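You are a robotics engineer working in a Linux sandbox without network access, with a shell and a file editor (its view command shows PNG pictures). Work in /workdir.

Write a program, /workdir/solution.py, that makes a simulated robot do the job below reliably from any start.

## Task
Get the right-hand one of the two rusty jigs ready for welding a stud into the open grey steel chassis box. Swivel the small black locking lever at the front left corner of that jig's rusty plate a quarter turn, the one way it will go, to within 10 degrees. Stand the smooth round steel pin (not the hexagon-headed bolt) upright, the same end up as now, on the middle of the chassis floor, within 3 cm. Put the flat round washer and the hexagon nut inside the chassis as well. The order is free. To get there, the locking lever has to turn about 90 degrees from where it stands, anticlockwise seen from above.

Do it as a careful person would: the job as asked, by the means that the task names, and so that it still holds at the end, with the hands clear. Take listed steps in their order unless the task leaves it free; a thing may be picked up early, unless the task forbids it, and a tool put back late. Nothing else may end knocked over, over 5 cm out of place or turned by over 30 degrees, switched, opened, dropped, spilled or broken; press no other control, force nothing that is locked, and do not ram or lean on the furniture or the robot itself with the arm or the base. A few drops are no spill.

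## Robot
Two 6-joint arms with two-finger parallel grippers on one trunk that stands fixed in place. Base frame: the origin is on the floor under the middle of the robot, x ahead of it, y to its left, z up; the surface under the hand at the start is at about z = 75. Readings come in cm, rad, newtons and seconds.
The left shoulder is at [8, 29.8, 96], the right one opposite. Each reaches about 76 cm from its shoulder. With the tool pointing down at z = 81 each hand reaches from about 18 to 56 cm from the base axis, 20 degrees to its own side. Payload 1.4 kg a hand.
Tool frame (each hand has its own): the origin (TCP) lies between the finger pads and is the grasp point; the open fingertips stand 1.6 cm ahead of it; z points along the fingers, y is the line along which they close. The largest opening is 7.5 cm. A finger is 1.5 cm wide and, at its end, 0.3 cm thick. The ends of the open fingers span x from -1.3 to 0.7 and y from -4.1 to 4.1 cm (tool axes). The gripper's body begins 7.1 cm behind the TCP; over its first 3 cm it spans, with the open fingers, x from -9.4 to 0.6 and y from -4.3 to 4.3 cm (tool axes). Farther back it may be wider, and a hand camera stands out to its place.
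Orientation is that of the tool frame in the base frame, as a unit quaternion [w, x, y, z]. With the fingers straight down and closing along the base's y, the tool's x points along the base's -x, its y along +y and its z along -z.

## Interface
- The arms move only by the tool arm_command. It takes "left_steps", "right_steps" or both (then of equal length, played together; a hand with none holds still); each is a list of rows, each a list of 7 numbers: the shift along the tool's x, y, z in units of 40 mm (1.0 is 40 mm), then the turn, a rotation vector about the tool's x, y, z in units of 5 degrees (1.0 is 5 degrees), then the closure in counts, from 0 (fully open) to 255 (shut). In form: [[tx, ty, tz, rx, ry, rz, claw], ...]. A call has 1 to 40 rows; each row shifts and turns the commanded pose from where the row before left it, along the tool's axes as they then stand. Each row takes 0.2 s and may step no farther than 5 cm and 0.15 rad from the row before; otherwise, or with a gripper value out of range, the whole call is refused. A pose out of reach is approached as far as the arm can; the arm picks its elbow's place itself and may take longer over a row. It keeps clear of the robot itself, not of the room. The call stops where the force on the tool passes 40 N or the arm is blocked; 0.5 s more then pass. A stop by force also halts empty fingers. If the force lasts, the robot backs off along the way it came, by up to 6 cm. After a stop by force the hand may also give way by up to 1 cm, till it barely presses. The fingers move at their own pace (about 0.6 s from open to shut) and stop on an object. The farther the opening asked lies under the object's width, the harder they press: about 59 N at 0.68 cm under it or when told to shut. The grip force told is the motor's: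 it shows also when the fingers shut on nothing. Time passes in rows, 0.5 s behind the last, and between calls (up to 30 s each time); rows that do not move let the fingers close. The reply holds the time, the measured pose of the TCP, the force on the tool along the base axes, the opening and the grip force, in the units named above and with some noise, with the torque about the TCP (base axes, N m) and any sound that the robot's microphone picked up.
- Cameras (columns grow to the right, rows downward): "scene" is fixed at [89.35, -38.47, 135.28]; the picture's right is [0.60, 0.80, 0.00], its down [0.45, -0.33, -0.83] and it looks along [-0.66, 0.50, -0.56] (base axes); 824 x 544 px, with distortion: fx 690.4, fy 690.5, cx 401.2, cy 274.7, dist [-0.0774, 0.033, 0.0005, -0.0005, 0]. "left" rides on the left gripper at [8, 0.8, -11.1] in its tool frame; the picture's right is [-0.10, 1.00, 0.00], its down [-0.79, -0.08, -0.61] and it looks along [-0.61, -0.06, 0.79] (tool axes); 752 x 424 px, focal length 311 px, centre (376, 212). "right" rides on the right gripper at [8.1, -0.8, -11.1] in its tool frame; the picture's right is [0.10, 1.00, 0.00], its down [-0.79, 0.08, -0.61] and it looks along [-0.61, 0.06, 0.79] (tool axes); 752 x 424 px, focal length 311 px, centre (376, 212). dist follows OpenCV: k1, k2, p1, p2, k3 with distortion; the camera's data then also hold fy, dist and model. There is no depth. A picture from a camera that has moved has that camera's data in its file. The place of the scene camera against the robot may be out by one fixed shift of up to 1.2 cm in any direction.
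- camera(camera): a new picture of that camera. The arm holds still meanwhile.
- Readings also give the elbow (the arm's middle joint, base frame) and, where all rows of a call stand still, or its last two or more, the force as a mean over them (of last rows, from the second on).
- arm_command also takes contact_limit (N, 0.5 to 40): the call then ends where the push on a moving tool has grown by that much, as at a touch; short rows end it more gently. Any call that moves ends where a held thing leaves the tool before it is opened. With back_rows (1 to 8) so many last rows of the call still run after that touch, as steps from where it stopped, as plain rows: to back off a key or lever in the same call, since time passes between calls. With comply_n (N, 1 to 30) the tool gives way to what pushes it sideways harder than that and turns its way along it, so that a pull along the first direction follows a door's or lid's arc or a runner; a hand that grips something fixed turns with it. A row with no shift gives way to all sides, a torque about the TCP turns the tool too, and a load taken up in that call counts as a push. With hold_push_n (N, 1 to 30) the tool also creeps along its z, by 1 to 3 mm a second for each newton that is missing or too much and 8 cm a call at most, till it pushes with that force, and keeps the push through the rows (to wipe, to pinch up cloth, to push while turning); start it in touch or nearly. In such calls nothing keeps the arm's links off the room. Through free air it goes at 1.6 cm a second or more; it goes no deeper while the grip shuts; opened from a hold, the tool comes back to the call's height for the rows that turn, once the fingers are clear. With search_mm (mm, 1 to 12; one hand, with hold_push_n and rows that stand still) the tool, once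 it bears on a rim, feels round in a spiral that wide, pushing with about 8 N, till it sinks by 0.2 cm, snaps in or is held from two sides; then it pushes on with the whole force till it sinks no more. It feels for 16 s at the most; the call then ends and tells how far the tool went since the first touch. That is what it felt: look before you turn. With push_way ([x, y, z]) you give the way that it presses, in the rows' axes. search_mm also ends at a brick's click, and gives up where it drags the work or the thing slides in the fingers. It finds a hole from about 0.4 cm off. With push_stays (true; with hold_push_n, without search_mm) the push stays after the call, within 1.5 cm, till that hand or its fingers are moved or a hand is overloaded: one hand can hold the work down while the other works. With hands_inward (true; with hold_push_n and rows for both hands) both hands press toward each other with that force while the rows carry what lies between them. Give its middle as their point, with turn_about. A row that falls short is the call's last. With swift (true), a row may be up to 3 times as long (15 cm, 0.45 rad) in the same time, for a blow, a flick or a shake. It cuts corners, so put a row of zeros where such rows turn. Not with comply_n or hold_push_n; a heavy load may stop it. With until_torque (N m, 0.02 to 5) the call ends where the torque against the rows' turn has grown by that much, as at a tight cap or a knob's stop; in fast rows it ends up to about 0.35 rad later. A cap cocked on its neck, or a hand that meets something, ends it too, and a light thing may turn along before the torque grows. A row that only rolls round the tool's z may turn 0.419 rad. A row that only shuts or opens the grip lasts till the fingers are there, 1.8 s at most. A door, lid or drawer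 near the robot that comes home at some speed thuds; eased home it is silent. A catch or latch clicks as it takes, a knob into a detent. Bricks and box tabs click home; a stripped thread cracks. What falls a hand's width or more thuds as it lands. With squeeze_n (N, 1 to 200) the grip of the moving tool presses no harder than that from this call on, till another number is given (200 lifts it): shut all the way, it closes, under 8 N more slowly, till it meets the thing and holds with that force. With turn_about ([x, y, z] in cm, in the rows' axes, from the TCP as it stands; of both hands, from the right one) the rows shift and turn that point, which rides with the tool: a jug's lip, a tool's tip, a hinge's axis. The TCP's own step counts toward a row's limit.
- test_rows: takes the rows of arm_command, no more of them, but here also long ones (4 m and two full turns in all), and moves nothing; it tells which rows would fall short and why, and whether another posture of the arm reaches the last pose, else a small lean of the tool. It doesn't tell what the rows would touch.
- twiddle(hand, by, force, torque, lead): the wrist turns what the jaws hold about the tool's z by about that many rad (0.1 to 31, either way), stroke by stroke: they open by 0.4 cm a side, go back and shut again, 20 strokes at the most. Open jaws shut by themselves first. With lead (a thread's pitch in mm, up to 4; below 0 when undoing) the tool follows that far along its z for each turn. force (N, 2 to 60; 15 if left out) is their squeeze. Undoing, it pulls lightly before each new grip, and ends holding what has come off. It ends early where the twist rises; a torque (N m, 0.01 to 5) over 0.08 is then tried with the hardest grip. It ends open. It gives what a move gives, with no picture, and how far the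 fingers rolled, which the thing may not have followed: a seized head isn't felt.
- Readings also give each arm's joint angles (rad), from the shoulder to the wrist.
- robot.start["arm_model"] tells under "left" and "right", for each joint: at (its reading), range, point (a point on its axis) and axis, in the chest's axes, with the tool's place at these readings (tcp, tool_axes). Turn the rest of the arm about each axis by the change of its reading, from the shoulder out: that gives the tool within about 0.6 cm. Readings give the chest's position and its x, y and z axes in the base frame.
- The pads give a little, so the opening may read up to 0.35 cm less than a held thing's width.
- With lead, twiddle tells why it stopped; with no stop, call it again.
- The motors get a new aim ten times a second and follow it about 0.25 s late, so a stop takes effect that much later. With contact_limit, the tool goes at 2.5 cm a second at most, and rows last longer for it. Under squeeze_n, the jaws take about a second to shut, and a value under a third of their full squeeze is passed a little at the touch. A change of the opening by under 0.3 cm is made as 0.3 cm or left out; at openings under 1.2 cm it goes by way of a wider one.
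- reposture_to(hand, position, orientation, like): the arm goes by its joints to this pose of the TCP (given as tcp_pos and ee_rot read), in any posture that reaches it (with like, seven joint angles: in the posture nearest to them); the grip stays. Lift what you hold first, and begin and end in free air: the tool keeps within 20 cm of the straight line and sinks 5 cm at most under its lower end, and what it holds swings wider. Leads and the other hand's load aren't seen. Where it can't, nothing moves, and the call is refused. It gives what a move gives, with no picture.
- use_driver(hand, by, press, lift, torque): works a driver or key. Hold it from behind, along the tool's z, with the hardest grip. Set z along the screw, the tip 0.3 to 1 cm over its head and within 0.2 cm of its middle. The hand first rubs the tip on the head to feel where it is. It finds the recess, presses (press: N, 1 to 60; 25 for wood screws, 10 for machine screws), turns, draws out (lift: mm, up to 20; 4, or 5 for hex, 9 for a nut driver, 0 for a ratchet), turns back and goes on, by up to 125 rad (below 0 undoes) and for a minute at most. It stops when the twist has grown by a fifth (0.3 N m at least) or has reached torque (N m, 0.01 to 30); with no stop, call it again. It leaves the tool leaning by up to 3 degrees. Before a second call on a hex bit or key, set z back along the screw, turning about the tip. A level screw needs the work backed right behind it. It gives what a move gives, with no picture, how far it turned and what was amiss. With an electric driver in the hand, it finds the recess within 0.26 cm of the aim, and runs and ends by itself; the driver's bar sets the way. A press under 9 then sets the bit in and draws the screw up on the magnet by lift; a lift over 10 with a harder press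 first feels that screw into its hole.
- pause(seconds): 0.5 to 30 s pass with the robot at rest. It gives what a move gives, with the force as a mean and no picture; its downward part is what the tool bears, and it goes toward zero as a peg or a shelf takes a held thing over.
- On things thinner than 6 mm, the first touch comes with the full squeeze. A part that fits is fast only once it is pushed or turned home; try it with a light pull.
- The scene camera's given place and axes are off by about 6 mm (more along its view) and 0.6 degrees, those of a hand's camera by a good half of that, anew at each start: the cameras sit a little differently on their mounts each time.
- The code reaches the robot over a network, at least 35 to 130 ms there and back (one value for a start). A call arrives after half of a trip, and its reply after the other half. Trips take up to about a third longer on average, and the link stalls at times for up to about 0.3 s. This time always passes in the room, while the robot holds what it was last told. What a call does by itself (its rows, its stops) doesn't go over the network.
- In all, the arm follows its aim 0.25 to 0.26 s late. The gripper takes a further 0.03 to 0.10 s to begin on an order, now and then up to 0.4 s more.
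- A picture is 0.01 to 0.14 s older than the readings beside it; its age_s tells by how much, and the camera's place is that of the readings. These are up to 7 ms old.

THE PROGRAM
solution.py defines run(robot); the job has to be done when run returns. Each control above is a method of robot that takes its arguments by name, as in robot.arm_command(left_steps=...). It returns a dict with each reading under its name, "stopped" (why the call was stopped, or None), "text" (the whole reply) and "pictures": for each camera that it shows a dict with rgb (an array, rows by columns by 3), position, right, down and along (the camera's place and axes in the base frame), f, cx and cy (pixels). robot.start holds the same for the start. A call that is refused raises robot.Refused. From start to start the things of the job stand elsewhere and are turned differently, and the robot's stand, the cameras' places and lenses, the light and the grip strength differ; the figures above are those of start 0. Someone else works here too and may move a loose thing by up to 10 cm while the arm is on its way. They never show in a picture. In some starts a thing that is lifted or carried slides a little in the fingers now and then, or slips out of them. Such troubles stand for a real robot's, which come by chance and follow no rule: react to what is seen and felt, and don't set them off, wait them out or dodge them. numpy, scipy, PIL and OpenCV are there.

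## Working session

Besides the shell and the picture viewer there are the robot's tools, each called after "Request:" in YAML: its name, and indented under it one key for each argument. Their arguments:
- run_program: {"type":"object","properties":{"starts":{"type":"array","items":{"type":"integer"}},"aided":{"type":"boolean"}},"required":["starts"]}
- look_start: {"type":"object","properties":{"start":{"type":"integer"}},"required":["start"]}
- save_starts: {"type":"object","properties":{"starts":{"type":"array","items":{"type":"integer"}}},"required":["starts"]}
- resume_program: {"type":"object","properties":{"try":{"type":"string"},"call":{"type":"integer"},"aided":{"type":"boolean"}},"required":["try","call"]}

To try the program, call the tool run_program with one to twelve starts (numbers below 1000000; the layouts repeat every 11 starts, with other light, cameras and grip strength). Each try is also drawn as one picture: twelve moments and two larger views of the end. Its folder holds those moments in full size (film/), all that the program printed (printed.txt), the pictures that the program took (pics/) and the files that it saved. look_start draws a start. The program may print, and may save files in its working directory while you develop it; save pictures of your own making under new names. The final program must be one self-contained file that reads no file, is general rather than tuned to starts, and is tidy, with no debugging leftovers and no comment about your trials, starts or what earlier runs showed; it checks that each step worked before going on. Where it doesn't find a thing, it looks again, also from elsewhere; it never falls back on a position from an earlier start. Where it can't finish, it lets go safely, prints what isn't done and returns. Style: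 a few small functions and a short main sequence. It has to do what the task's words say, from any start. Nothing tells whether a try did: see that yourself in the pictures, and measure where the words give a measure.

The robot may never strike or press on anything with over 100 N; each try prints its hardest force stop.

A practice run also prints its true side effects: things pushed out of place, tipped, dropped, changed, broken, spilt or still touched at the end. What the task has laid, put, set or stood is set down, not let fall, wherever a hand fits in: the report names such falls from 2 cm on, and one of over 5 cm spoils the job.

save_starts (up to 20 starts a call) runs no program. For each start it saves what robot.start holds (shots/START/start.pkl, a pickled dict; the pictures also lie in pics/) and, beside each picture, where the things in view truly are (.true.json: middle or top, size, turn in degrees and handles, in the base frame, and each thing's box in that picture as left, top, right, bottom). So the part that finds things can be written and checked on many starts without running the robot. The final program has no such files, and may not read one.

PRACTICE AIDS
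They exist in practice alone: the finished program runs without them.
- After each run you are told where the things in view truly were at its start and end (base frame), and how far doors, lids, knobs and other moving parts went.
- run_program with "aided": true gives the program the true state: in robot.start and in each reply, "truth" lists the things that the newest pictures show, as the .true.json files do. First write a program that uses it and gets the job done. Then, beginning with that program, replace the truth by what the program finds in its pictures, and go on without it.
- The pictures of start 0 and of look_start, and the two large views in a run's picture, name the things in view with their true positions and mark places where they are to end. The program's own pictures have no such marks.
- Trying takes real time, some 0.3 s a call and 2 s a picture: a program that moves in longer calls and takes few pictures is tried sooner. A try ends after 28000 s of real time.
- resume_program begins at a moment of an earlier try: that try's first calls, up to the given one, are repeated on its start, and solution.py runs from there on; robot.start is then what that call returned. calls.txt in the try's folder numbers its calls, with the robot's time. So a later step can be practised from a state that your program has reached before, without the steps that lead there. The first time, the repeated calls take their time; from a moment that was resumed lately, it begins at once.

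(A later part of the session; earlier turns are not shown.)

```bash
cd /workdir; cat > t0.py <<'E'
import json,pickle,glob,os
for s in sorted(int(x) for x in os.listdir('shots')):
    T={t['name']:t for t in json.load(open(f'shots/{s}/pics/000_left.true.json'))['things']}
    st=pickle.load(open(f'shots/{s}/start.pkl','rb'))
    print('==',s, st['left_tcp_pos'],st['right_tcp_pos'],st['chest position'] if 'chest position' in st else '', st['pictures']['scene']['position'])
    for n in ['locking lever','stop pin','steel chassis','washer','nut','bolt','left swing clamp arm','right swing clamp arm','foot switch']:
        t=T.get(n)
        if t: print('  ',n,{k:v for k,v in t.items() if k not in('name','moves','axis','shut_open')})
    print('  ',[n for n in T])
print(st.keys()); print(st['arm_model']); print(st['text'])
print({k:v for k,v in st['pictures']['left'].items() if k!='rgb'})
E
python3 t0.py
```

```text
== 0 [28.58, 27.17, 103.4] [39.86, -30.11, 88.43] [0.0, 0.02, 96.0] [ 89.35 -38.47 135.28]
   locking lever {'centre': [34.8, 13.1, 82.6], 'pivot': [34.8, 12.3, 80.0], 'now': 0.0, 'box': [236, 151, 277, 165]}
   stop pin {'centre': [29.0, 9.2, 77.9], 'size': [1.9, 1.6, 5.8], 'yaw': 123.0, 'tilt': 0, 'foot_top_z': [75.0, 80.8], 'box': [193, 86, 227, 114]}
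   steel chassis {'centre': [49.5, -1.5, 84.6], 'size': [33.5, 15.5, 9.2], 'yaw': -90.0, 'tilt': 0, 'foot_top_z': [80.0, 89.2], 'box': [9, 197, 317, 344]}
   washer {'centre': [28.9, 35.1, 75.1], 'size': [2.4, 2.4, 0.3], 'yaw': -120.0, 'tilt': 0, 'foot_top_z': [75.0, 75.3], 'box': [426, 49, 447, 72]}
   nut {'centre': [26.5, 21.3, 75.4], 'size': [1.9, 1.6, 0.8], 'yaw': 113.0, 'tilt': 0, 'foot_top_z': [75.0, 75.8], 'box': [306, 45, 323, 65]}
   bolt {'centre': [28.0, -6.2, 75.9], 'size': [5.8, 2.0, 1.7], 'yaw': -90.0, 'tilt': 0, 'foot_top_z': [75.0, 76.7], 'box': [70, 90, 122, 108]}
   left swing clamp arm {'centre': [48.5, 20.0, 91.7], 'pivot': [46.2, 20.0, 80.0], 'now': 0.0, 'box': [312, 268, 344, 320]}
   right swing clamp arm {'centre': [47.6, -22.4, 90.5], 'pivot': [51.6, -22.4, 80.0], 'now': 0.0, 'box': [0, 297, 27, 354]}
   foot switch {'centre': [33.6, 54.6, 79.3], 'size': [21.2, 13.3, 8.6], 'yaw': -90.0, 'tilt': 0, 'foot_top_z': [75.0, 83.6], 'box': [512, 5, 752, 167]}
   ['locking lever', 'stop pin', 'steel chassis', 'washer', 'nut', 'right swing clamp arm', 'right swing clamp rod', 'air tube offcut', 'start box lead', 'steel strip', 'red start button', 'left swing clamp arm', 'start button box', 'left swing clamp rod', 'bolt', 'foot switch']
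== 1 [39.91, 30.31, 88.52] [30.59, -29.88, 88.44] [-0.01, 0.01, 96.01] [ 80.76 -32.99 147.09]
   locking lever {'centre': [34.8, 8.1, 82.6], 'pivot': [34.8, 7.3, 80.0], 'now': 0.0, 'box': [0, 97, 17, 114]}
   stop pin {'centre': [31.2, -4.1, 77.9], 'size': [1.9, 1.6, 5.8], 'yaw': 66.0, 'tilt': 0, 'foot_top_z': [75.0, 80.8]}
   steel chassis {'centre': [49.5, -6.5, 84.6], 'size': [33.5, 15.5, 9.2], 'yaw': -90.0, 'tilt': 0, 'foot_top_z': [80.0, 89.2], 'box': [0, 191, 179, 424]}
   washer {'centre': [33.5, 27.6, 75.1], 'size': [2.4, 2.4, 0.3], 'yaw': 77.0, 'tilt': 0, 'foot_top_z': [75.0, 75.3], 'box': [305, 8, 340, 48]}
   nut {'centre': [26.0, -12.8, 75.4], 'size': [1.9, 1.6, 0.8], 'yaw': -55.0, 'tilt': 0, 'foot_top_z': [75.0, 75.8]}
   bolt {'centre': [28.0, -19.3, 75.9], 'size': [5.8, 2.0, 1.7], 'yaw': -90.0, 'tilt': 0, 'foot_top_z': [75.0, 76.7]}
   left swing clamp arm {'centre': [48.5, 15.0, 91.7], 'pivot': [46.2, 15.0, 80.0], 'now': 0.0, 'box': [36, 344, 172, 424]}
   right swing clamp arm {'centre': [47.6, -27.4, 90.5], 'pivot': [51.6, -27.4, 80.0], 'now': 0.0}
   foot switch {'centre': [33.6, 49.6, 79.3], 'size': [21.2, 13.3, 8.6], 'yaw': -90.0, 'tilt': 0, 'foot_top_z': [75.0, 83.6], 'box': [496, 0, 752, 141]}
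   ['locking lever', 'stop pin', 'steel chassis', 'washer', 'nut', 'start box lead', 'left swing clamp rod', 'bolt', 'right swing clamp arm', 'left swing clamp arm', 'rear jig near clamp rod', 'right swing clamp rod', 'foot switch', 'rear jig near clamp arm', 'air tube offcut', 'pedal lead']
== 2 [27.24, 18.98, 103.32] [39.74, -30.18, 88.42] [0.02, -0.01, 96.01] [ 77.76  21.65 157.19]
   locking lever {'centre': [34.8, 13.1, 82.6], 'pivot': [34.8, 12.3, 80.0], 'now': 0.0, 'box': [333, 143, 373, 158]}
   stop pin {'centre': [28.5, -8.9, 77.9], 'size': [1.9, 1.6, 5.8], 'yaw': -62.0, 'tilt': 0, 'foot_top_z': [75.0, 80.8], 'box': [138, 95, 178, 126]}
   steel chassis {'centre': [49.5, -1.5, 84.6], 'size': [33.5, 15.5, 9.2], 'yaw': -90.0, 'tilt': 0, 'foot_top_z': [80.0, 89.2], 'box': [120, 185, 393, 317]}
   washer {'centre': [39.1, 31.0, 75.1], 'size': [2.4, 2.4, 0.3], 'yaw': 103.0, 'tilt': 0, 'foot_top_z': [75.0, 75.3], 'box': [483, 124, 502, 142]}
   nut {'centre': [27.4, -2.9, 75.4], 'size': [1.9, 1.6, 0.8], 'yaw': 147.0, 'tilt': 0, 'foot_top_z': [75.0, 75.8], 'box': [202, 75, 220, 92]}
   bolt {'centre': [28.0, -15.7, 75.9], 'size': [5.8, 2.0, 1.7], 'yaw': -90.0, 'tilt': 0, 'foot_top_z': [75.0, 76.7], 'box': [98, 95, 145, 113]}
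   left swing clamp arm {'centre': [48.5, 20.0, 91.7], 'pivot': [46.2, 20.0, 80.0], 'now': 0.0, 'box': [413, 260, 435, 308]}
   right swing clamp arm {'centre': [47.6, -22.4, 90.5], 'pivot': [51.6, -22.4, 80.0], 'now': 0.0, 'box': [68, 263, 136, 332]}
   ['locking lever', 'stop pin', 'steel chassis', 'washer', 'nut', 'right swing clamp arm', 'right swing clamp rod', 'air tube offcut', 'start box lead', 'steel strip', 'red start button', 'bolt', 'start button box', 'left swing clamp arm', 'left swing clamp rod', 'hammer']
== 3 [23.11, 14.71, 103.37] [30.53, -29.81, 88.44] [-0.0, -0.01, 95.99] [ 84.25 -36.49 141.47]
   locking lever {'centre': [34.8, 8.1, 82.6], 'pivot': [34.8, 7.3, 80.0], 'now': 0.0, 'box': [317, 172, 355, 185]}
   stop pin {'centre': [32.1, -5.0, 77.9], 'size': [1.9, 1.6, 5.8], 'yaw': 115.0, 'tilt': 0, 'foot_top_z': [75.0, 80.8], 'box': [215, 134, 243, 165]}
   steel chassis {'centre': [49.5, -6.5, 84.6], 'size': [33.5, 15.5, 9.2], 'yaw': -90.0, 'tilt': 0, 'foot_top_z': [80.0, 89.2], 'box': [99, 209, 368, 328]}
   washer {'centre': [27.1, 23.1, 75.1], 'size': [2.4, 2.4, 0.3], 'yaw': -127.0, 'tilt': 0, 'foot_top_z': [75.0, 75.3], 'box': [440, 71, 461, 93]}
   nut {'centre': [27.5, 10.7, 75.4], 'size': [1.9, 1.6, 0.8], 'yaw': 34.0, 'tilt': 0, 'foot_top_z': [75.0, 75.8], 'box': [341, 86, 356, 103]}
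   bolt {'centre': [28.0, -11.8, 75.9], 'size': [5.8, 2.0, 1.7], 'yaw': -90.0, 'tilt': 0, 'foot_top_z': [75.0, 76.7], 'box': [151, 105, 199, 121]}
   left swing clamp arm {'centre': [48.5, 15.0, 91.7], 'pivot': [46.2, 15.0, 80.0], 'now': 0.0, 'box': [387, 284, 406, 324]}
   right swing clamp arm {'centre': [47.6, -27.4, 90.5], 'pivot': [51.6, -27.4, 80.0], 'now': 0.0, 'box': [42, 274, 109, 343]}
   ['locking lever', 'stop pin', 'steel chassis', 'washer', 'nut', 'start box lead', 'right swing clamp arm', 'right swing clamp rod', 'bolt', 'air tube offcut', 'left swing clamp arm', 'left swing clamp rod', 'steel strip', 'red start button', 'start button box', 'earth lead']
== 4 [39.7, 29.79, 88.54] [30.85, -29.85, 88.48] [-0.01, -0.03, 95.99] [ 84.77  14.89 150.37]
   locking lever {'centre': [34.8, 8.1, 82.6], 'pivot': [34.8, 7.3, 80.0], 'now': 0.0, 'box': [0, 101, 5, 113]}
   stop pin {'centre': [31.5, -17.1, 77.9], 'size': [1.9, 1.6, 5.8], 'yaw': -53.0, 'tilt': 0, 'foot_top_z': [75.0, 80.8]}
   steel chassis {'centre': [49.5, -6.5, 84.6], 'size': [33.5, 15.5, 9.2], 'yaw': -90.0, 'tilt': 0, 'foot_top_z': [80.0, 89.2], 'box': [0, 190, 171, 421]}
   washer {'centre': [29.3, 18.9, 75.1], 'size': [2.4, 2.4, 0.3], 'yaw': -90.0, 'tilt': 0, 'foot_top_z': [75.0, 75.3]}
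   nut {'centre': [25.2, 14.7, 75.4], 'size': [1.9, 1.6, 0.8], 'yaw': 57.0, 'tilt': 0, 'foot_top_z': [75.0, 75.8]}
   bolt {'centre': [28.0, -14.5, 75.9], 'size': [5.8, 2.0, 1.7], 'yaw': -90.0, 'tilt': 0, 'foot_top_z': [75.0, 76.7]}
   left swing clamp arm {'centre': [48.5, 15.0, 91.7], 'pivot': [46.2, 15.0, 80.0], 'now': 0.0, 'box': [50, 354, 191, 424]}
   right swing clamp arm {'centre': [47.6, -27.4, 90.5], 'pivot': [51.6, -27.4, 80.0], 'now': 0.0}
   foot switch {'centre': [33.6, 49.6, 79.3], 'size': [21.2, 13.3, 8.6], 'yaw': -90.0, 'tilt': 0, 'foot_top_z': [75.0, 83.6], 'box': [517, 0, 752, 125]}
   ['locking lever', 'stop pin', 'steel chassis', 'washer', 'nut', 'start box lead', 'left swing clamp rod', 'right swing clamp arm', 'left swing clamp arm', 'bolt', 'right swing clamp rod', 'rear jig near clamp rod', 'foot switch', 'air tube offcut', 'rear jig near clamp arm', 'pedal lead']
== 6 [28.08, 18.26, 103.38] [39.45, -30.25, 88.51] [-0.0, 0.01, 95.99] [ 85.7    0.23 151.64]
   locking lever {'centre': [34.8, 13.1, 82.6], 'pivot': [34.8, 12.3, 80.0], 'now': 0.0, 'box': [317, 127, 357, 142]}
   stop pin {'centre': [28.0, 14.7, 77.9], 'size': [1.9, 1.6, 5.8], 'yaw': 160.0, 'tilt': 0, 'foot_top_z': [75.0, 80.8], 'box': [326, 42, 344, 71]}
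   steel chassis {'centre': [49.5, -1.5, 84.6], 'size': [33.5, 15.5, 9.2], 'yaw': -90.0, 'tilt': 0, 'foot_top_z': [80.0, 89.2], 'box': [86, 171, 377, 318]}
   washer {'centre': [25.7, 28.7, 75.1], 'size': [2.4, 2.4, 0.3], 'yaw': 54.0, 'tilt': 0, 'foot_top_z': [75.0, 75.3], 'box': [451, 0, 474, 19]}
   nut {'centre': [27.1, 19.8, 75.4], 'size': [1.9, 1.6, 0.8], 'yaw': 113.0, 'tilt': 0, 'foot_top_z': [75.0, 75.8], 'box': [373, 22, 389, 43]}
   bolt {'centre': [28.0, 1.0, 75.9], 'size': [5.8, 2.0, 1.7], 'yaw': -90.0, 'tilt': 0, 'foot_top_z': [75.0, 76.7], 'box': [195, 53, 247, 74]}
   left swing clamp arm {'centre': [48.5, 20.0, 91.7], 'pivot': [46.2, 20.0, 80.0], 'now': 0.0, 'box': [398, 244, 419, 292]}
   right swing clamp arm {'centre': [47.6, -22.4, 90.5], 'pivot': [51.6, -22.4, 80.0], 'now': 0.0, 'box': [26, 254, 104, 328]}
   ['locking lever', 'stop pin', 'steel chassis', 'washer', 'nut', 'right swing clamp arm', 'right swing clamp rod', 'air tube offcut', 'start box lead', 'steel strip', 'red start button', 'left swing clamp arm', 'left swing clamp rod', 'start button box', 'bolt', 'hammer']
== 7 [23.62, 13.9, 103.43] [30.61, -29.98, 88.45] [-0.0, -0.01, 96.0] [ 66.86  43.79 157.55]
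   locking lever {'centre': [34.8, 8.1, 82.6], 'pivot': [34.8, 7.3, 80.0], 'now': 0.0, 'box': [333, 174, 370, 187]}
   stop pin {'centre': [32.6, -11.9, 77.9], 'size': [1.9, 1.6, 5.8], 'yaw': 155.0, 'tilt': 0, 'foot_top_z': [75.0, 80.8], 'box': [185, 147, 216, 177]}
   steel chassis {'centre': [53.1, -4.8, 84.6], 'size': [33.5, 15.5, 9.2], 'yaw': -72.0, 'tilt': 0, 'foot_top_z': [80.0, 89.2], 'box': [164, 207, 404, 345]}
   washer {'centre': [26.5, 25.2, 75.1], 'size': [2.4, 2.4, 0.3], 'yaw': 120.0, 'tilt': 0, 'foot_top_z': [75.0, 75.3], 'box': [472, 63, 493, 85]}
   nut {'centre': [29.5, 5.0, 75.4], 'size': [1.9, 1.6, 0.8], 'yaw': -33.0, 'tilt': 0, 'foot_top_z': [75.0, 75.8], 'box': [314, 110, 329, 125]}
   bolt {'centre': [28.0, -13.2, 75.9], 'size': [5.8, 2.0, 1.7], 'yaw': -90.0, 'tilt': 0, 'foot_top_z': [75.0, 76.7], 'box': [164, 114, 209, 129]}
   left swing clamp arm {'centre': [48.5, 15.0, 91.7], 'pivot': [46.2, 15.0, 80.0], 'now': 0.0, 'box': [403, 285, 422, 317]}
   right swing clamp arm {'centre': [47.6, -27.4, 90.5], 'pivot': [51.6, -27.4, 80.0], 'now': 0.0, 'box': [72, 276, 133, 344]}
   ['locking lever', 'stop pin', 'steel chassis', 'washer', 'nut', 'start box lead', 'right swing clamp arm', 'right swing clamp rod', 'bolt', 'air tube offcut', 'left swing clamp arm', 'left swing clamp rod', 'steel strip', 'red start button', 'start button box', 'earth lead']
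== 8 [27.6, 28.09, 103.42] [39.69, -29.97, 88.5] [-0.02, 0.0, 96.01] [ 79.92  40.71 148.61]
   locking lever {'centre': [34.8, 13.1, 82.6], 'pivot': [34.8, 12.3, 80.0], 'now': 0.0, 'box': [240, 149, 280, 163]}
   stop pin {'centre': [29.5, 19.5, 77.9], 'size': [1.9, 1.6, 5.8], 'yaw': 22.0, 'tilt': 0, 'foot_top_z': [75.0, 80.8], 'box': [293, 78, 317, 106]}
   steel chassis {'centre': [49.5, -1.5, 84.6], 'size': [33.5, 15.5, 9.2], 'yaw': -90.0, 'tilt': 0, 'foot_top_z': [80.0, 89.2], 'box': [21, 192, 317, 323]}
   washer {'centre': [37.8, 33.7, 75.1], 'size': [2.4, 2.4, 0.3], 'yaw': 135.0, 'tilt': 0, 'foot_top_z': [75.0, 75.3], 'box': [421, 130, 439, 147]}
   nut {'centre': [25.7, 23.9, 75.4], 'size': [1.9, 1.6, 0.8], 'yaw': 82.0, 'tilt': 0, 'foot_top_z': [75.0, 75.8], 'box': [334, 36, 352, 55]}
   bolt {'centre': [28.0, -2.9, 75.9], 'size': [5.8, 2.0, 1.7], 'yaw': -90.0, 'tilt': 0, 'foot_top_z': [75.0, 76.7], 'box': [106, 78, 156, 95]}
   left swing clamp arm {'centre': [48.5, 20.0, 91.7], 'pivot': [46.2, 20.0, 80.0], 'now': 0.0, 'box': [308, 268, 339, 316]}
   right swing clamp arm {'centre': [47.6, -22.4, 90.5], 'pivot': [51.6, -22.4, 80.0], 'now': 0.0, 'box': [0, 265, 38, 329]}
   foot switch {'centre': [33.6, 54.6, 79.3], 'size': [21.2, 13.3, 8.6], 'yaw': -90.0, 'tilt': 0, 'foot_top_z': [75.0, 83.6], 'box': [516, 24, 752, 178]}
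   ['locking lever', 'stop pin', 'steel chassis', 'washer', 'nut', 'right swing clamp arm', 'right swing clamp rod', 'air tube offcut', 'start box lead', 'steel strip', 'red start button', 'start button box', 'left swing clamp arm', 'left swing clamp rod', 'bolt', 'foot switch']
== 9 [39.74, 29.97, 92.13] [37.49, -29.93, 91.97] [0.01, -0.02, 96.0] [ 78.3   -7.57 158.08]
   locking lever {'centre': [29.8, 3.1, 82.6], 'pivot': [29.8, 2.3, 80.0], 'now': 0.0}
   stop pin {'centre': [20.3, -13.8, 77.9], 'size': [1.9, 1.6, 5.8], 'yaw': 94.0, 'tilt': 0, 'foot_top_z': [75.0, 80.8]}
   steel chassis {'centre': [44.5, -11.5, 84.6], 'size': [33.5, 15.5, 9.2], 'yaw': -90.0, 'tilt': 0, 'foot_top_z': [80.0, 89.2], 'box': [0, 140, 168, 366]}
   washer {'centre': [32.5, 25.1, 75.1], 'size': [2.4, 2.4, 0.3], 'yaw': 140.0, 'tilt': 0, 'foot_top_z': [75.0, 75.3], 'box': [268, 0, 302, 26]}
   nut {'centre': [24.8, 12.0, 75.4], 'size': [1.9, 1.6, 0.8], 'yaw': -18.0, 'tilt': 0, 'foot_top_z': [75.0, 75.8]}
   bolt {'centre': [23.0, -19.4, 75.9], 'size': [5.8, 2.0, 1.7], 'yaw': -90.0, 'tilt': 0, 'foot_top_z': [75.0, 76.7]}
   left swing clamp arm {'centre': [43.5, 10.0, 91.7], 'pivot': [41.2, 10.0, 80.0], 'now': 0.0, 'box': [0, 262, 121, 355]}
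   right swing clamp arm {'centre': [42.6, -32.4, 90.5], 'pivot': [46.6, -32.4, 80.0], 'now': 0.1}
   foot switch {'centre': [28.6, 44.6, 79.3], 'size': [21.2, 13.3, 8.6], 'yaw': -90.0, 'tilt': 0, 'foot_top_z': [75.0, 83.6], 'box': [423, 0, 591, 34]}
   ['locking lever', 'stop pin', 'steel chassis', 'washer', 'nut', 'right swing clamp arm', 'right swing clamp rod', 'rear jig near clamp rod', 'rear jig near clamp arm', 'left swing clamp arm', 'left swing clamp rod', 'foot switch', 'bolt', 'air tube offcut', 'start box lead', 'steel strip']
== 10 [23.96, 13.03, 103.41] [30.69, -29.97, 88.44] [0.0, -0.0, 95.99] [ 77.85 -18.42 152.15]
   locking lever {'centre': [29.8, 8.1, 82.6], 'pivot': [29.8, 7.3, 80.0], 'now': 0.0, 'box': [316, 133, 358, 148]}
   stop pin {'centre': [24.4, 3.7, 77.9], 'size': [1.9, 1.6, 5.8], 'yaw': 47.0, 'tilt': 0, 'foot_top_z': [75.0, 80.8], 'box': [273, 68, 297, 96]}
   steel chassis {'centre': [44.5, -6.5, 84.6], 'size': [33.5, 15.5, 9.2], 'yaw': -90.0, 'tilt': 0, 'foot_top_z': [80.0, 89.2], 'box': [72, 180, 374, 330]}
   washer {'centre': [24.5, 29.1, 75.1], 'size': [2.4, 2.4, 0.3], 'yaw': -157.0, 'tilt': 0, 'foot_top_z': [75.0, 75.3], 'box': [501, 38, 523, 62]}
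   nut {'centre': [22.8, 14.9, 75.4], 'size': [1.9, 1.6, 0.8], 'yaw': -169.0, 'tilt': 0, 'foot_top_z': [75.0, 75.8], 'box': [378, 38, 395, 58]}
   bolt {'centre': [23.0, -6.6, 75.9], 'size': [5.8, 2.0, 1.7], 'yaw': -90.0, 'tilt': 0, 'foot_top_z': [75.0, 76.7], 'box': [174, 61, 228, 80]}
   left swing clamp arm {'centre': [43.5, 15.0, 91.7], 'pivot': [41.2, 15.0, 80.0], 'now': 0.0, 'box': [397, 256, 419, 309]}
   right swing clamp arm {'centre': [42.6, -27.4, 90.5], 'pivot': [46.6, -27.4, 80.0], 'now': 0.0, 'box': [11, 257, 85, 338]}
   ['locking lever', 'stop pin', 'steel chassis', 'washer', 'nut', 'right swing clamp arm', 'right swing clamp rod', 'start box lead', 'air tube offcut', 'left swing clamp arm', 'left swing clamp rod', 'steel strip', 'bolt', 'red start button', 'start button box', 'earth lead']
< truncated 34 characters >1, -29.72, 88.5] [-0.02, 0.0, 96.0] [ 80.77   8.87 159.99]
   locking lever {'centre': [34.8, 13.1, 82.6], 'pivot': [34.8, 12.3, 80.0], 'now': 0.0, 'box': [248, 138, 289, 153]}
   stop pin {'centre': [29.0, 9.2, 77.9], 'size': [1.9, 1.6, 5.8], 'yaw': 123.0, 'tilt': 0, 'foot_top_z': [75.0, 80.8], 'box': [204, 73, 237, 100]}
   steel chassis {'centre': [49.5, -1.5, 84.6], 'size': [33.5, 15.5, 9.2], 'yaw': -90.0, 'tilt': 0, 'foot_top_z': [80.0, 89.2], 'box': [17, 186, 328, 338]}
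   washer {'centre': [28.9, 35.1, 75.1], 'size': [2.4, 2.4, 0.3], 'yaw': -120.0, 'tilt': 0, 'foot_top_z': [75.0, 75.3], 'box': [439, 34, 460, 58]}
   nut {'centre': [26.5, 21.3, 75.4], 'size': [1.9, 1.6, 0.8], 'yaw': 113.0, 'tilt': 0, 'foot_top_z': [75.0, 75.8], 'box': [318, 31, 335, 51]}
   bolt {'centre': [28.0, -6.2, 75.9], 'size': [5.8, 2.0, 1.7], 'yaw': -90.0, 'tilt': 0, 'foot_top_z': [75.0, 76.7], 'box': [78, 78, 130, 97]}
   left swing clamp arm {'centre': [48.5, 20.0, 91.7], 'pivot': [46.2, 20.0, 80.0], 'now': 0.0, 'box': [327, 256, 358, 310]}
   right swing clamp arm {'centre': [47.6, -22.4, 90.5], 'pivot': [51.6, -22.4, 80.0], 'now': 0.0, 'box': [0, 284, 35, 348]}
   foot switch {'centre': [33.6, 54.6, 79.3], 'size': [21.2, 13.3, 8.6], 'yaw': -90.0, 'tilt': 0, 'foot_top_z': [75.0, 83.6], 'box': [524, 0, 752, 152]}
   ['locking lever', 'stop pin', 'steel chassis', 'washer', 'nut', 'right swing clamp arm', 'right swing clamp rod', 'air tube offcut', 'start box lead', 'steel strip', 'left swing clamp arm', 'red start button', 'left swing clamp rod', 'start button box', 'bolt', 'foot switch']
== 12 [39.92, 30.05, 88.53] [30.62, -30.22, 88.44] [0.02, 0.0, 95.99] [ 71.91 -24.38 158.67]
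   locking lever {'centre': [34.8, 8.1, 82.6], 'pivot': [34.8, 7.3, 80.0], 'now': 0.0, 'box': [0, 91, 22, 109]}
   stop pin {'centre': [31.2, -4.1, 77.9], 'size': [1.9, 1.6, 5.8], 'yaw': 66.0, 'tilt': 0, 'foot_top_z': [75.0, 80.8]}
   steel chassis {'centre': [49.5, -6.5, 84.6], 'size': [33.5, 15.5, 9.2], 'yaw': -90.0, 'tilt': 0, 'foot_top_z': [80.0, 89.2], 'box': [0, 187, 180, 420]}
   washer {'centre': [33.5, 27.6, 75.1], 'size': [2.4, 2.4, 0.3], 'yaw': 77.0, 'tilt': 0, 'foot_top_z': [75.0, 75.3], 'box': [312, 1, 348, 42]}
   nut {'centre': [26.0, -12.8, 75.4], 'size': [1.9, 1.6, 0.8], 'yaw': -55.0, 'tilt': 0, 'foot_top_z': [75.0, 75.8]}
   bolt {'centre': [28.0, -19.3, 75.9], 'size': [5.8, 2.0, 1.7], 'yaw': -90.0, 'tilt': 0, 'foot_top_z': [75.0, 76.7]}
   left swing clamp arm {'centre': [48.5, 15.0, 91.7], 'pivot': [46.2, 15.0, 80.0], 'now': 0.0, 'box': [41, 342, 177, 424]}
   right swing clamp arm {'centre': [47.6, -27.4, 90.5], 'pivot': [51.6, -27.4, 80.0], 'now': 0.0}
   foot switch {'centre': [33.6, 49.6, 79.3], 'size': [21.2, 13.3, 8.6], 'yaw': -90.0, 'tilt': 0, 'foot_top_z': [75.0, 83.6], 'box': [506, 0, 752, 138]}
   ['locking lever', 'stop pin', 'steel chassis', 'washer', 'nut', 'start box lead', 'left swing clamp rod', 'right swing clamp arm', 'bolt', 'left swing clamp arm', 'right swing clamp rod', 'rear jig near clamp rod', 'foot switch', 'air tube offcut', 'rear jig near clamp arm', 'pedal lead']
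== 13 [27.73, 18.49, 103.29] [39.74, -30.18, 88.44] [-0.01, 0.0, 96.0] [ 68.59  44.14 151.79]
   locking lever {'centre': [34.8, 13.1, 82.6], 'pivot': [34.8, 12.3, 80.0], 'now': 0.0, 'box': [333, 135, 373, 150]}
   stop pin {'centre': [28.5, -8.9, 77.9], 'size': [1.9, 1.6, 5.8], 'yaw': -62.0, 'tilt': 0, 'foot_top_z': [75.0, 80.8], 'box': [135, 86, 175, 117]}
   steel chassis {'centre': [49.5, -1.5, 84.6], 'size': [33.5, 15.5, 9.2], 'yaw': -90.0, 'tilt': 0, 'foot_top_z': [80.0, 89.2], 'box': [116, 178, 392, 310]}
   washer {'centre': [39.1, 31.0, 75.1], 'size': [2.4, 2.4, 0.3], 'yaw': 103.0, 'tilt': 0, 'foot_top_z': [75.0, 75.3], 'box': [482, 118, 501, 136]}
   nut {'centre': [27.4, -2.9, 75.4], 'size': [1.9, 1.6, 0.8], 'yaw': 147.0, 'tilt': 0, 'foot_top_z': [75.0, 75.8], 'box': [201, 67, 218, 84]}
   bolt {'centre': [28.0, -15.7, 75.9], 'size': [5.8, 2.0, 1.7], 'yaw': -90.0, 'tilt': 0, 'foot_top_z': [75.0, 76.7], 'box': [94, 86, 142, 104]}
   left swing clamp arm {'centre': [48.5, 20.0, 91.7], 'pivot': [46.2, 20.0, 80.0], 'now': 0.0, 'box': [413, 252, 434, 301]}
   right swing clamp arm {'centre': [47.6, -22.4, 90.5], 'pivot': [51.6, -22.4, 80.0], 'now': 0.0, 'box': [62, 256, 131, 327]}
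   ['locking lever', 'stop pin', 'steel chassis', 'washer', 'nut', 'right swing clamp arm', 'right swing clamp rod', 'air tube offcut', 'start box lead', 'steel strip', 'red start button', 'bolt', 'left swing clamp arm', 'start button box', 'left swing clamp rod', 'hammer']
== 14 [39.63, 30.09, 88.51] [30.55, -29.83, 88.43] [-0.02, -0.01, 96.02] [ 77.9   11.23 157.54]
   locking lever {'centre': [34.8, 8.1, 82.6], 'pivot': [34.8, 7.3, 80.0], 'now': 0.0, 'box': [0, 79, 22, 97]}
   stop pin {'centre': [32.1, -5.0, 77.9], 'size': [1.9, 1.6, 5.8], 'yaw': 115.0, 'tilt': 0, 'foot_top_z': [75.0, 80.8]}
   steel chassis {'centre': [49.5, -6.5, 84.6], 'size': [33.5, 15.5, 9.2], 'yaw': -90.0, 'tilt': 0, 'foot_top_z': [80.0, 89.2], 'box': [0, 172, 180, 389]}
   washer {'centre': [27.1, 23.1, 75.1], 'size': [2.4, 2.4, 0.3], 'yaw': -127.0, 'tilt': 0, 'foot_top_z': [75.0, 75.3]}
   nut {'centre': [27.5, 10.7, 75.4], 'size': [1.9, 1.6, 0.8], 'yaw': 34.0, 'tilt': 0, 'foot_top_z': [75.0, 75.8]}
   bolt {'centre': [28.0, -11.8, 75.9], 'size': [5.8, 2.0, 1.7], 'yaw': -90.0, 'tilt': 0, 'foot_top_z': [75.0, 76.7]}
   left swing clamp arm {'centre': [48.5, 15.0, 91.7], 'pivot': [46.2, 15.0, 80.0], 'now': 0.0, 'box': [60, 327, 185, 406]}
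   right swing clamp arm {'centre': [47.6, -27.4, 90.5], 'pivot': [51.6, -27.4, 80.0], 'now': 0.0}
   foot switch {'centre': [33.6, 49.6, 79.3], 'size': [21.2, 13.3, 8.6], 'yaw': -90.0, 'tilt': 0, 'foot_top_z': [75.0, 83.6], 'box': [510, 0, 752, 140]}
   ['locking lever', 'stop pin', 'steel chassis', 'washer', 'nut', 'start box lead', 'left swing clamp rod', 'right swing clamp arm', 'left swing clamp arm', 'right swing clamp rod', 'rear jig near clamp rod', 'foot switch', 'bolt', 'air tube offcut', 'rear jig near clamp arm', 'pedal lead']
== 15 [39.7, 29.89, 88.58] [30.9, -30.23, 88.5] [0.02, -0.0, 96.0] [102.28 -20.84 180.88]
   locking lever {'centre': [34.8, 8.1, 82.6], 'pivot': [34.8, 7.3, 80.0], 'now': 0.0}
   stop pin {'centre': [31.5, -17.1, 77.9], 'size': [1.9, 1.6, 5.8], 'yaw': -53.0, 'tilt': 0, 'foot_top_z': [75.0, 80.8]}
   steel chassis {'centre': [49.5, -6.5, 84.6], 'size': [33.5, 15.5, 9.2], 'yaw': -90.0, 'tilt': 0, 'foot_top_z': [80.0, 89.2], 'box': [0, 190, 173, 423]}
   washer {'centre': [29.3, 18.9, 75.1], 'size': [2.4, 2.4, 0.3], 'yaw': -90.0, 'tilt': 0, 'foot_top_z': [75.0, 75.3]}
   nut {'centre': [25.2, 14.7, 75.4], 'size': [1.9, 1.6, 0.8], 'yaw': 57.0, 'tilt': 0, 'foot_top_z': [75.0, 75.8]}
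   bolt {'centre': [28.0, -14.5, 75.9], 'size': [5.8, 2.0, 1.7], 'yaw': -90.0, 'tilt': 0, 'foot_top_z': [75.0, 76.7]}
   left swing clamp arm {'centre': [48.5, 15.0, 91.7], 'pivot': [46.2, 15.0, 80.0], 'now': 0.0, 'box': [47, 352, 188, 424]}
   right swing clamp arm {'centre': [47.6, -27.4, 90.5], 'pivot': [51.6, -27.4, 80.0], 'now': 0.0}
   foot switch {'centre': [33.6, 49.6, 79.3], 'size': [21.2, 13.3, 8.6], 'yaw': -90.0, 'tilt': 0, 'foot_top_z': [75.0, 83.6], 'box': [508, 0, 752, 119]}
   ['locking lever', 'stop pin', 'steel chassis', 'washer', 'nut', 'start box lead', 'left swing clamp rod', 'right swing clamp arm', 'left swing clamp arm', 'bolt', 'right swing clamp rod', 'rear jig near clamp rod', 'foot switch', 'air tube offcut', 'rear jig near clamp arm', 'pedal lead']
== 17 [27.13, 19.39, 103.38] [39.49, -30.1, 88.51] [0.02, -0.01, 96.01] [ 72.43 -28.41 155.77]
   locking lever {'centre': [34.8, 13.1, 82.6], 'pivot': [34.8, 12.3, 80.0], 'now': 0.0, 'box': [309, 140, 349, 154]}
   stop pin {'centre': [28.0, 14.7, 77.9], 'size': [1.9, 1.6, 5.8], 'yaw': 160.0, 'tilt': 0, 'foot_top_z': [75.0, 80.8], 'box': [317, 55, 335, 85]}
   steel chassis {'centre': [49.5, -1.5, 84.6], 'size': [33.5, 15.5, 9.2], 'yaw': -90.0, 'tilt': 0, 'foot_top_z': [80.0, 89.2], 'box': [81, 182, 371, 327]}
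   washer {'centre': [25.7, 28.7, 75.1], 'size': [2.4, 2.4, 0.3], 'yaw': 54.0, 'tilt': 0, 'foot_top_z': [75.0, 75.3], 'box': [441, 6, 464, 32]}
   nut {'centre': [27.1, 19.8, 75.4], 'size': [1.9, 1.6, 0.8], 'yaw': 113.0, 'tilt': 0, 'foot_top_z': [75.0, 75.8], 'box': [365, 36, 380, 57]}
   bolt {'centre': [28.0, 1.0, 75.9], 'size': [5.8, 2.0, 1.7], 'yaw': -90.0, 'tilt': 0, 'foot_top_z': [75.0, 76.7], 'box': [189, 67, 241, 87]}
   left swing clamp arm {'centre': [48.5, 20.0, 91.7], 'pivot': [46.2, 20.0, 80.0], 'now': 0.0, 'box': [390, 256, 412, 304]}
   right swing clamp arm {'centre': [47.6, -22.4, 90.5], 'pivot': [51.6, -22.4, 80.0], 'now': 0.0, 'box': [22, 266, 99, 339]}
   ['locking lever', 'stop pin', 'steel chassis', 'washer', 'nut', 'right swing clamp arm', 'right swing clamp rod', 'air tube offcut', 'start box lead', 'steel strip', 'red start button', 'left swing clamp arm', 'start button box', 'left swing clamp rod', 'bolt', 'hammer']
== 18 [39.67, 29.94, 88.49] [30.6, -29.99, 88.44] [-0.01, 0.01, 95.99] [ 85.34   6.05 159.87]
   locking lever {'centre': [34.8, 8.1, 82.6], 'pivot': [34.8, 7.3, 80.0], 'now': 0.0, 'box': [0, 96, 22, 114]}
   stop pin {'centre': [32.6, -11.9, 77.9], 'size': [1.9, 1.6, 5.8], 'yaw': 155.0, 'tilt': 0, 'foot_top_z': [75.0, 80.8]}
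   steel chassis {'centre': [53.1, -4.8, 84.6], 'size': [33.5, 15.5, 9.2], 'yaw': -72.0, 'tilt': 0, 'foot_top_z': [80.0, 89.2], 'box': [0, 173, 150, 424]}
   washer {'centre': [26.5, 25.2, 75.1], 'size': [2.4, 2.4, 0.3], 'yaw': 120.0, 'tilt': 0, 'foot_top_z': [75.0, 75.3]}
   nut {'centre': [29.5, 5.0, 75.4], 'size': [1.9, 1.6, 0.8], 'yaw': -33.0, 'tilt': 0, 'foot_top_z': [75.0, 75.8]}
   bolt {'centre': [28.0, -13.2, 75.9], 'size': [5.8, 2.0, 1.7], 'yaw': -90.0, 'tilt': 0, 'foot_top_z': [75.0, 76.7]}
   left swing clamp arm {'centre': [48.5, 15.0, 91.7], 'pivot': [46.2, 15.0, 80.0], 'now': 0.0, 'box': [58, 342, 186, 420]}
   right swing clamp arm {'centre': [47.6, -27.4, 90.5], 'pivot': [51.6, -27.4, 80.0], 'now': 0.0}
   foot switch {'centre': [33.6, 49.6, 79.3], 'size': [21.2, 13.3, 8.6], 'yaw': -90.0, 'tilt': 0, 'foot_top_z': [75.0, 83.6], 'box': [518, 0, 752, 135]}
   ['locking lever', 'stop pin', 'steel chassis', 'washer', 'nut', 'start box lead', 'left swing clamp rod', 'right swing clamp arm', 'left swing clamp arm', 'right swing clamp rod', 'bolt', 'rear jig near clamp rod', 'foot switch', 'air tube offcut', 'rear jig near clamp arm', 'pedal lead']
== 19 [29.71, 25.96, 103.42] [39.73, -30.05, 88.49] [-0.01, -0.0, 96.0] [ 86.08  12.78 154.91]
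   locking lever {'centre': [34.8, 13.1, 82.6], 'pivot': [34.8, 12.3, 80.0], 'now': 0.0, 'box': [257, 132, 297, 146]}
   stop pin {'centre': [29.5, 19.5, 77.9], 'size': [1.9, 1.6, 5.8], 'yaw': 22.0, 'tilt': 0, 'foot_top_z': [75.0, 80.8], 'box': [312, 61, 333, 88]}
   steel chassis {'centre': [49.5, -1.5, 84.6], 'size': [33.5, 15.5, 9.2], 'yaw': -90.0, 'tilt': 0, 'foot_top_z': [80.0, 89.2], 'box': [33, 178, 330, 314]}
   washer {'centre': [37.8, 33.7, 75.1], 'size': [2.4, 2.4, 0.3], 'yaw': 135.0, 'tilt': 0, 'foot_top_z': [75.0, 75.3], 'box': [436, 114, 455, 132]}
   nut {'centre': [25.7, 23.9, 75.4], 'size': [1.9, 1.6, 0.8], 'yaw': 82.0, 'tilt': 0, 'foot_top_z': [75.0, 75.8], 'box': [352, 17, 370, 36]}
   bolt {'centre': [28.0, -2.9, 75.9], 'size': [5.8, 2.0, 1.7], 'yaw': -90.0, 'tilt': 0, 'foot_top_z': [75.0, 76.7], 'box': [119, 62, 170, 79]}
   left swing clamp arm {'centre': [48.5, 20.0, 91.7], 'pivot': [46.2, 20.0, 80.0], 'now': 0.0, 'box': [328, 252, 357, 303]}
   right swing clamp arm {'centre': [47.6, -22.4, 90.5], 'pivot': [51.6, -22.4, 80.0], 'now': 0.0, 'box': [0, 243, 49, 319]}
   ['locking lever', 'stop pin', 'steel chassis', 'washer', 'nut', 'right swing clamp arm', 'right swing clamp rod', 'air tube offcut', 'start box lead', 'steel strip', 'red start button', 'left swing clamp arm', 'left swing clamp rod', 'start button box', 'bolt', 'hammer']
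dict_keys(['stopped', 'text', 'time', 'left_tcp_pos', 'left_ee_rot', 'left_ft_force', 'left_wrist_torque', 'left_opening', 'left_finger_force', 'left_joint angles', 'left_elbow', 'right_tcp_pos', 'right_ee_rot', 'right_ft_force', 'right_wrist_torque', 'right_opening', 'right_finger_force', 'right_joint angles', 'right_elbow', 'chest position', 'chest axes', 'pictures', 'arm_model'])
{'left': {'at': [0.14573, 0.06074, 0.0, 1.54636, 1.53048, 1.57446, 0.14085], 'range': [[-2.58309, 3.01942], [-1.53589, 2.05949], [0.0, 0.0], [0.03491, 3.05433], [-1.53589, 1.53589], [0.03491, 3.10669], [-2.05949, 2.05949]], 'point': [[6.0, 30.0, -4.09], [7.98, 29.71, 0.0], [7.98, 29.71, 0.0], [9.56, 29.47, 26.35], [34.0, 25.89, 31.46], [37.94, 25.31, 24.08], [34.05, 25.9, 20.53]], 'axis': [[0.0, 0.0, -1.0], [0.1452, 0.9894, 0.0], [0.0, 0.0, 0.0], [0.1452, 0.9894, 0.0], [0.1452, 0.9894, 0.0], [0.9894, -0.1452, 0.0042], [-0.0047, -0.003, 1.0]], 'slides': [False, False, False, False, False, False, False], 'tcp': [29.71, 25.96, 7.41], 'tool_axes': [[-1.0, 0.0049, -0.0046], [0.0048, 1.0, 0.0031], [0.0047, 0.003, -1.0]]}, 'right': {'at': [-0.00401, 0.46565, 0.0, 1.62909, 1.04493, 1.56434, -0.00367], 'range': [[-2.58309, 3.01942], [-1.53589, 2.05949], [0.0, 0.0], [0.03491, 3.05433], [-1.53589, 1.53589], [0.03491, 3.10669], [-2.05949, 2.05949]], 'point': [[6.0, -30.0, -4.09], [8.0, -30.01, 0.0], [8.0, -30.01, 0.0], [19.85, -30.05, 23.59], [44.07, -30.15, 16.53], [48.03, -30.17, 9.13], [44.09, -30.13, 5.6]], 'axis': [[0.0, 0.0, 1.0], [0.0041, 1.0, 0.0], [0.0, 0.0, 0.0], [0.0041, 1.0, 0.0], [0.0041, 1.0, 0.0], [-1.0, 0.0041, -0.0019], [0.002, 0.0065, -1.0]], 'slides': [False, False, False, False, False, False, False], 'tcp': [39.72, -30.05, -7.51], 'tool_axes': [[-1.0, 0.0004, -0.002], [0.0004, 1.0, 0.0065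], [0.002, 0.0065, -1.0]]}}
time: 0.0
left_tcp_pos: [29.71, 25.96, 103.42]
left_ee_rot: [0.003, 0.003, 1.0, 0.002]
left_ft_force: [0.4, 1.0, 0.0]
left_wrist_torque: [-0.01, 0.01, 0.01]
left_opening: 7.5
left_finger_force: 0.0
left_joint angles: [0.145, 0.061, 0.0, 1.546, 1.531, 1.574, 0.141]
left_elbow: [9.61, 29.49, 122.4]
right_tcp_pos: [39.73, -30.05, 88.49]
right_ee_rot: [0.001, 0.0, 1.0, 0.003]
right_ft_force: [-0.3, -0.8, 0.1]
right_wrist_torque: [-0.01, -0.01, 0.0]
right_opening: 7.5
right_finger_force: 0.1
right_joint angles: [-0.003, 0.466, 0.0, 1.628, 1.045, 1.564, -0.003]
right_elbow: [19.89, -30.1, 119.61]
chest position: [-0.01, -0.0, 96.0]
chest axes: [[1.0, 0.0, 0.0], [0.0, 1.0, 0.0], [0.0, 0.0, 1.0]]
{'position': array([ 21.63,  26.81, 114.49]), 'right': array([0.1017, 0.9948, 0.0044]), 'down': array([ 0.7841, -0.0829,  0.6151]), 'along': array([ 0.6123, -0.0591, -0.7884]), 'f': 310.9, 'cx': 376.0, 'cy': 212.0, 'age_s': 0.027}
```

```bash
cd /workdir; cat > mont.py <<'E'
import sys,cv2,numpy as np
def mont(files,out,cols=2,scale=1.0):
    ims=[cv2.imread(f) for f in files]
    ims=[cv2.resize(i,None,fx=scale,fy=scale,interpolation=cv2.INTER_AREA if scale<1 else cv2.INTER_CUBIC) for i in ims]
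    h=max(i.shape[0] for i in ims);w=max(i.shape[1] for i in ims)
    rows=(len(ims)+cols-1)//cols
    M=np.zeros((rows*h,cols*w,3),np.uint8)
    for k,i in enumerate(ims):
        cv2.putText(i,'/'.join(files[k].split('/')[-3:]),(4,12),0,0.4,(0,255,255),1)
        M[k//cols*h:k//cols*h+i.shape[0],k%cols*w:k%cols*w+i.shape[1]]=i
    cv2.imwrite(out,M)
if __name__=='__main__':
    mont(sys.argv[4:],sys.argv[1],int(sys.argv[2]),float(sys.argv[3]))
E
mkdir -p v; python3 mont.py v/a.png 2 1 shots/{2,7,9,6}/pics/000_scene.png; python3 mont.py v/b.png 1 2 shots/{3,10}/pics/000_left.png
```

```text
(no output)
```

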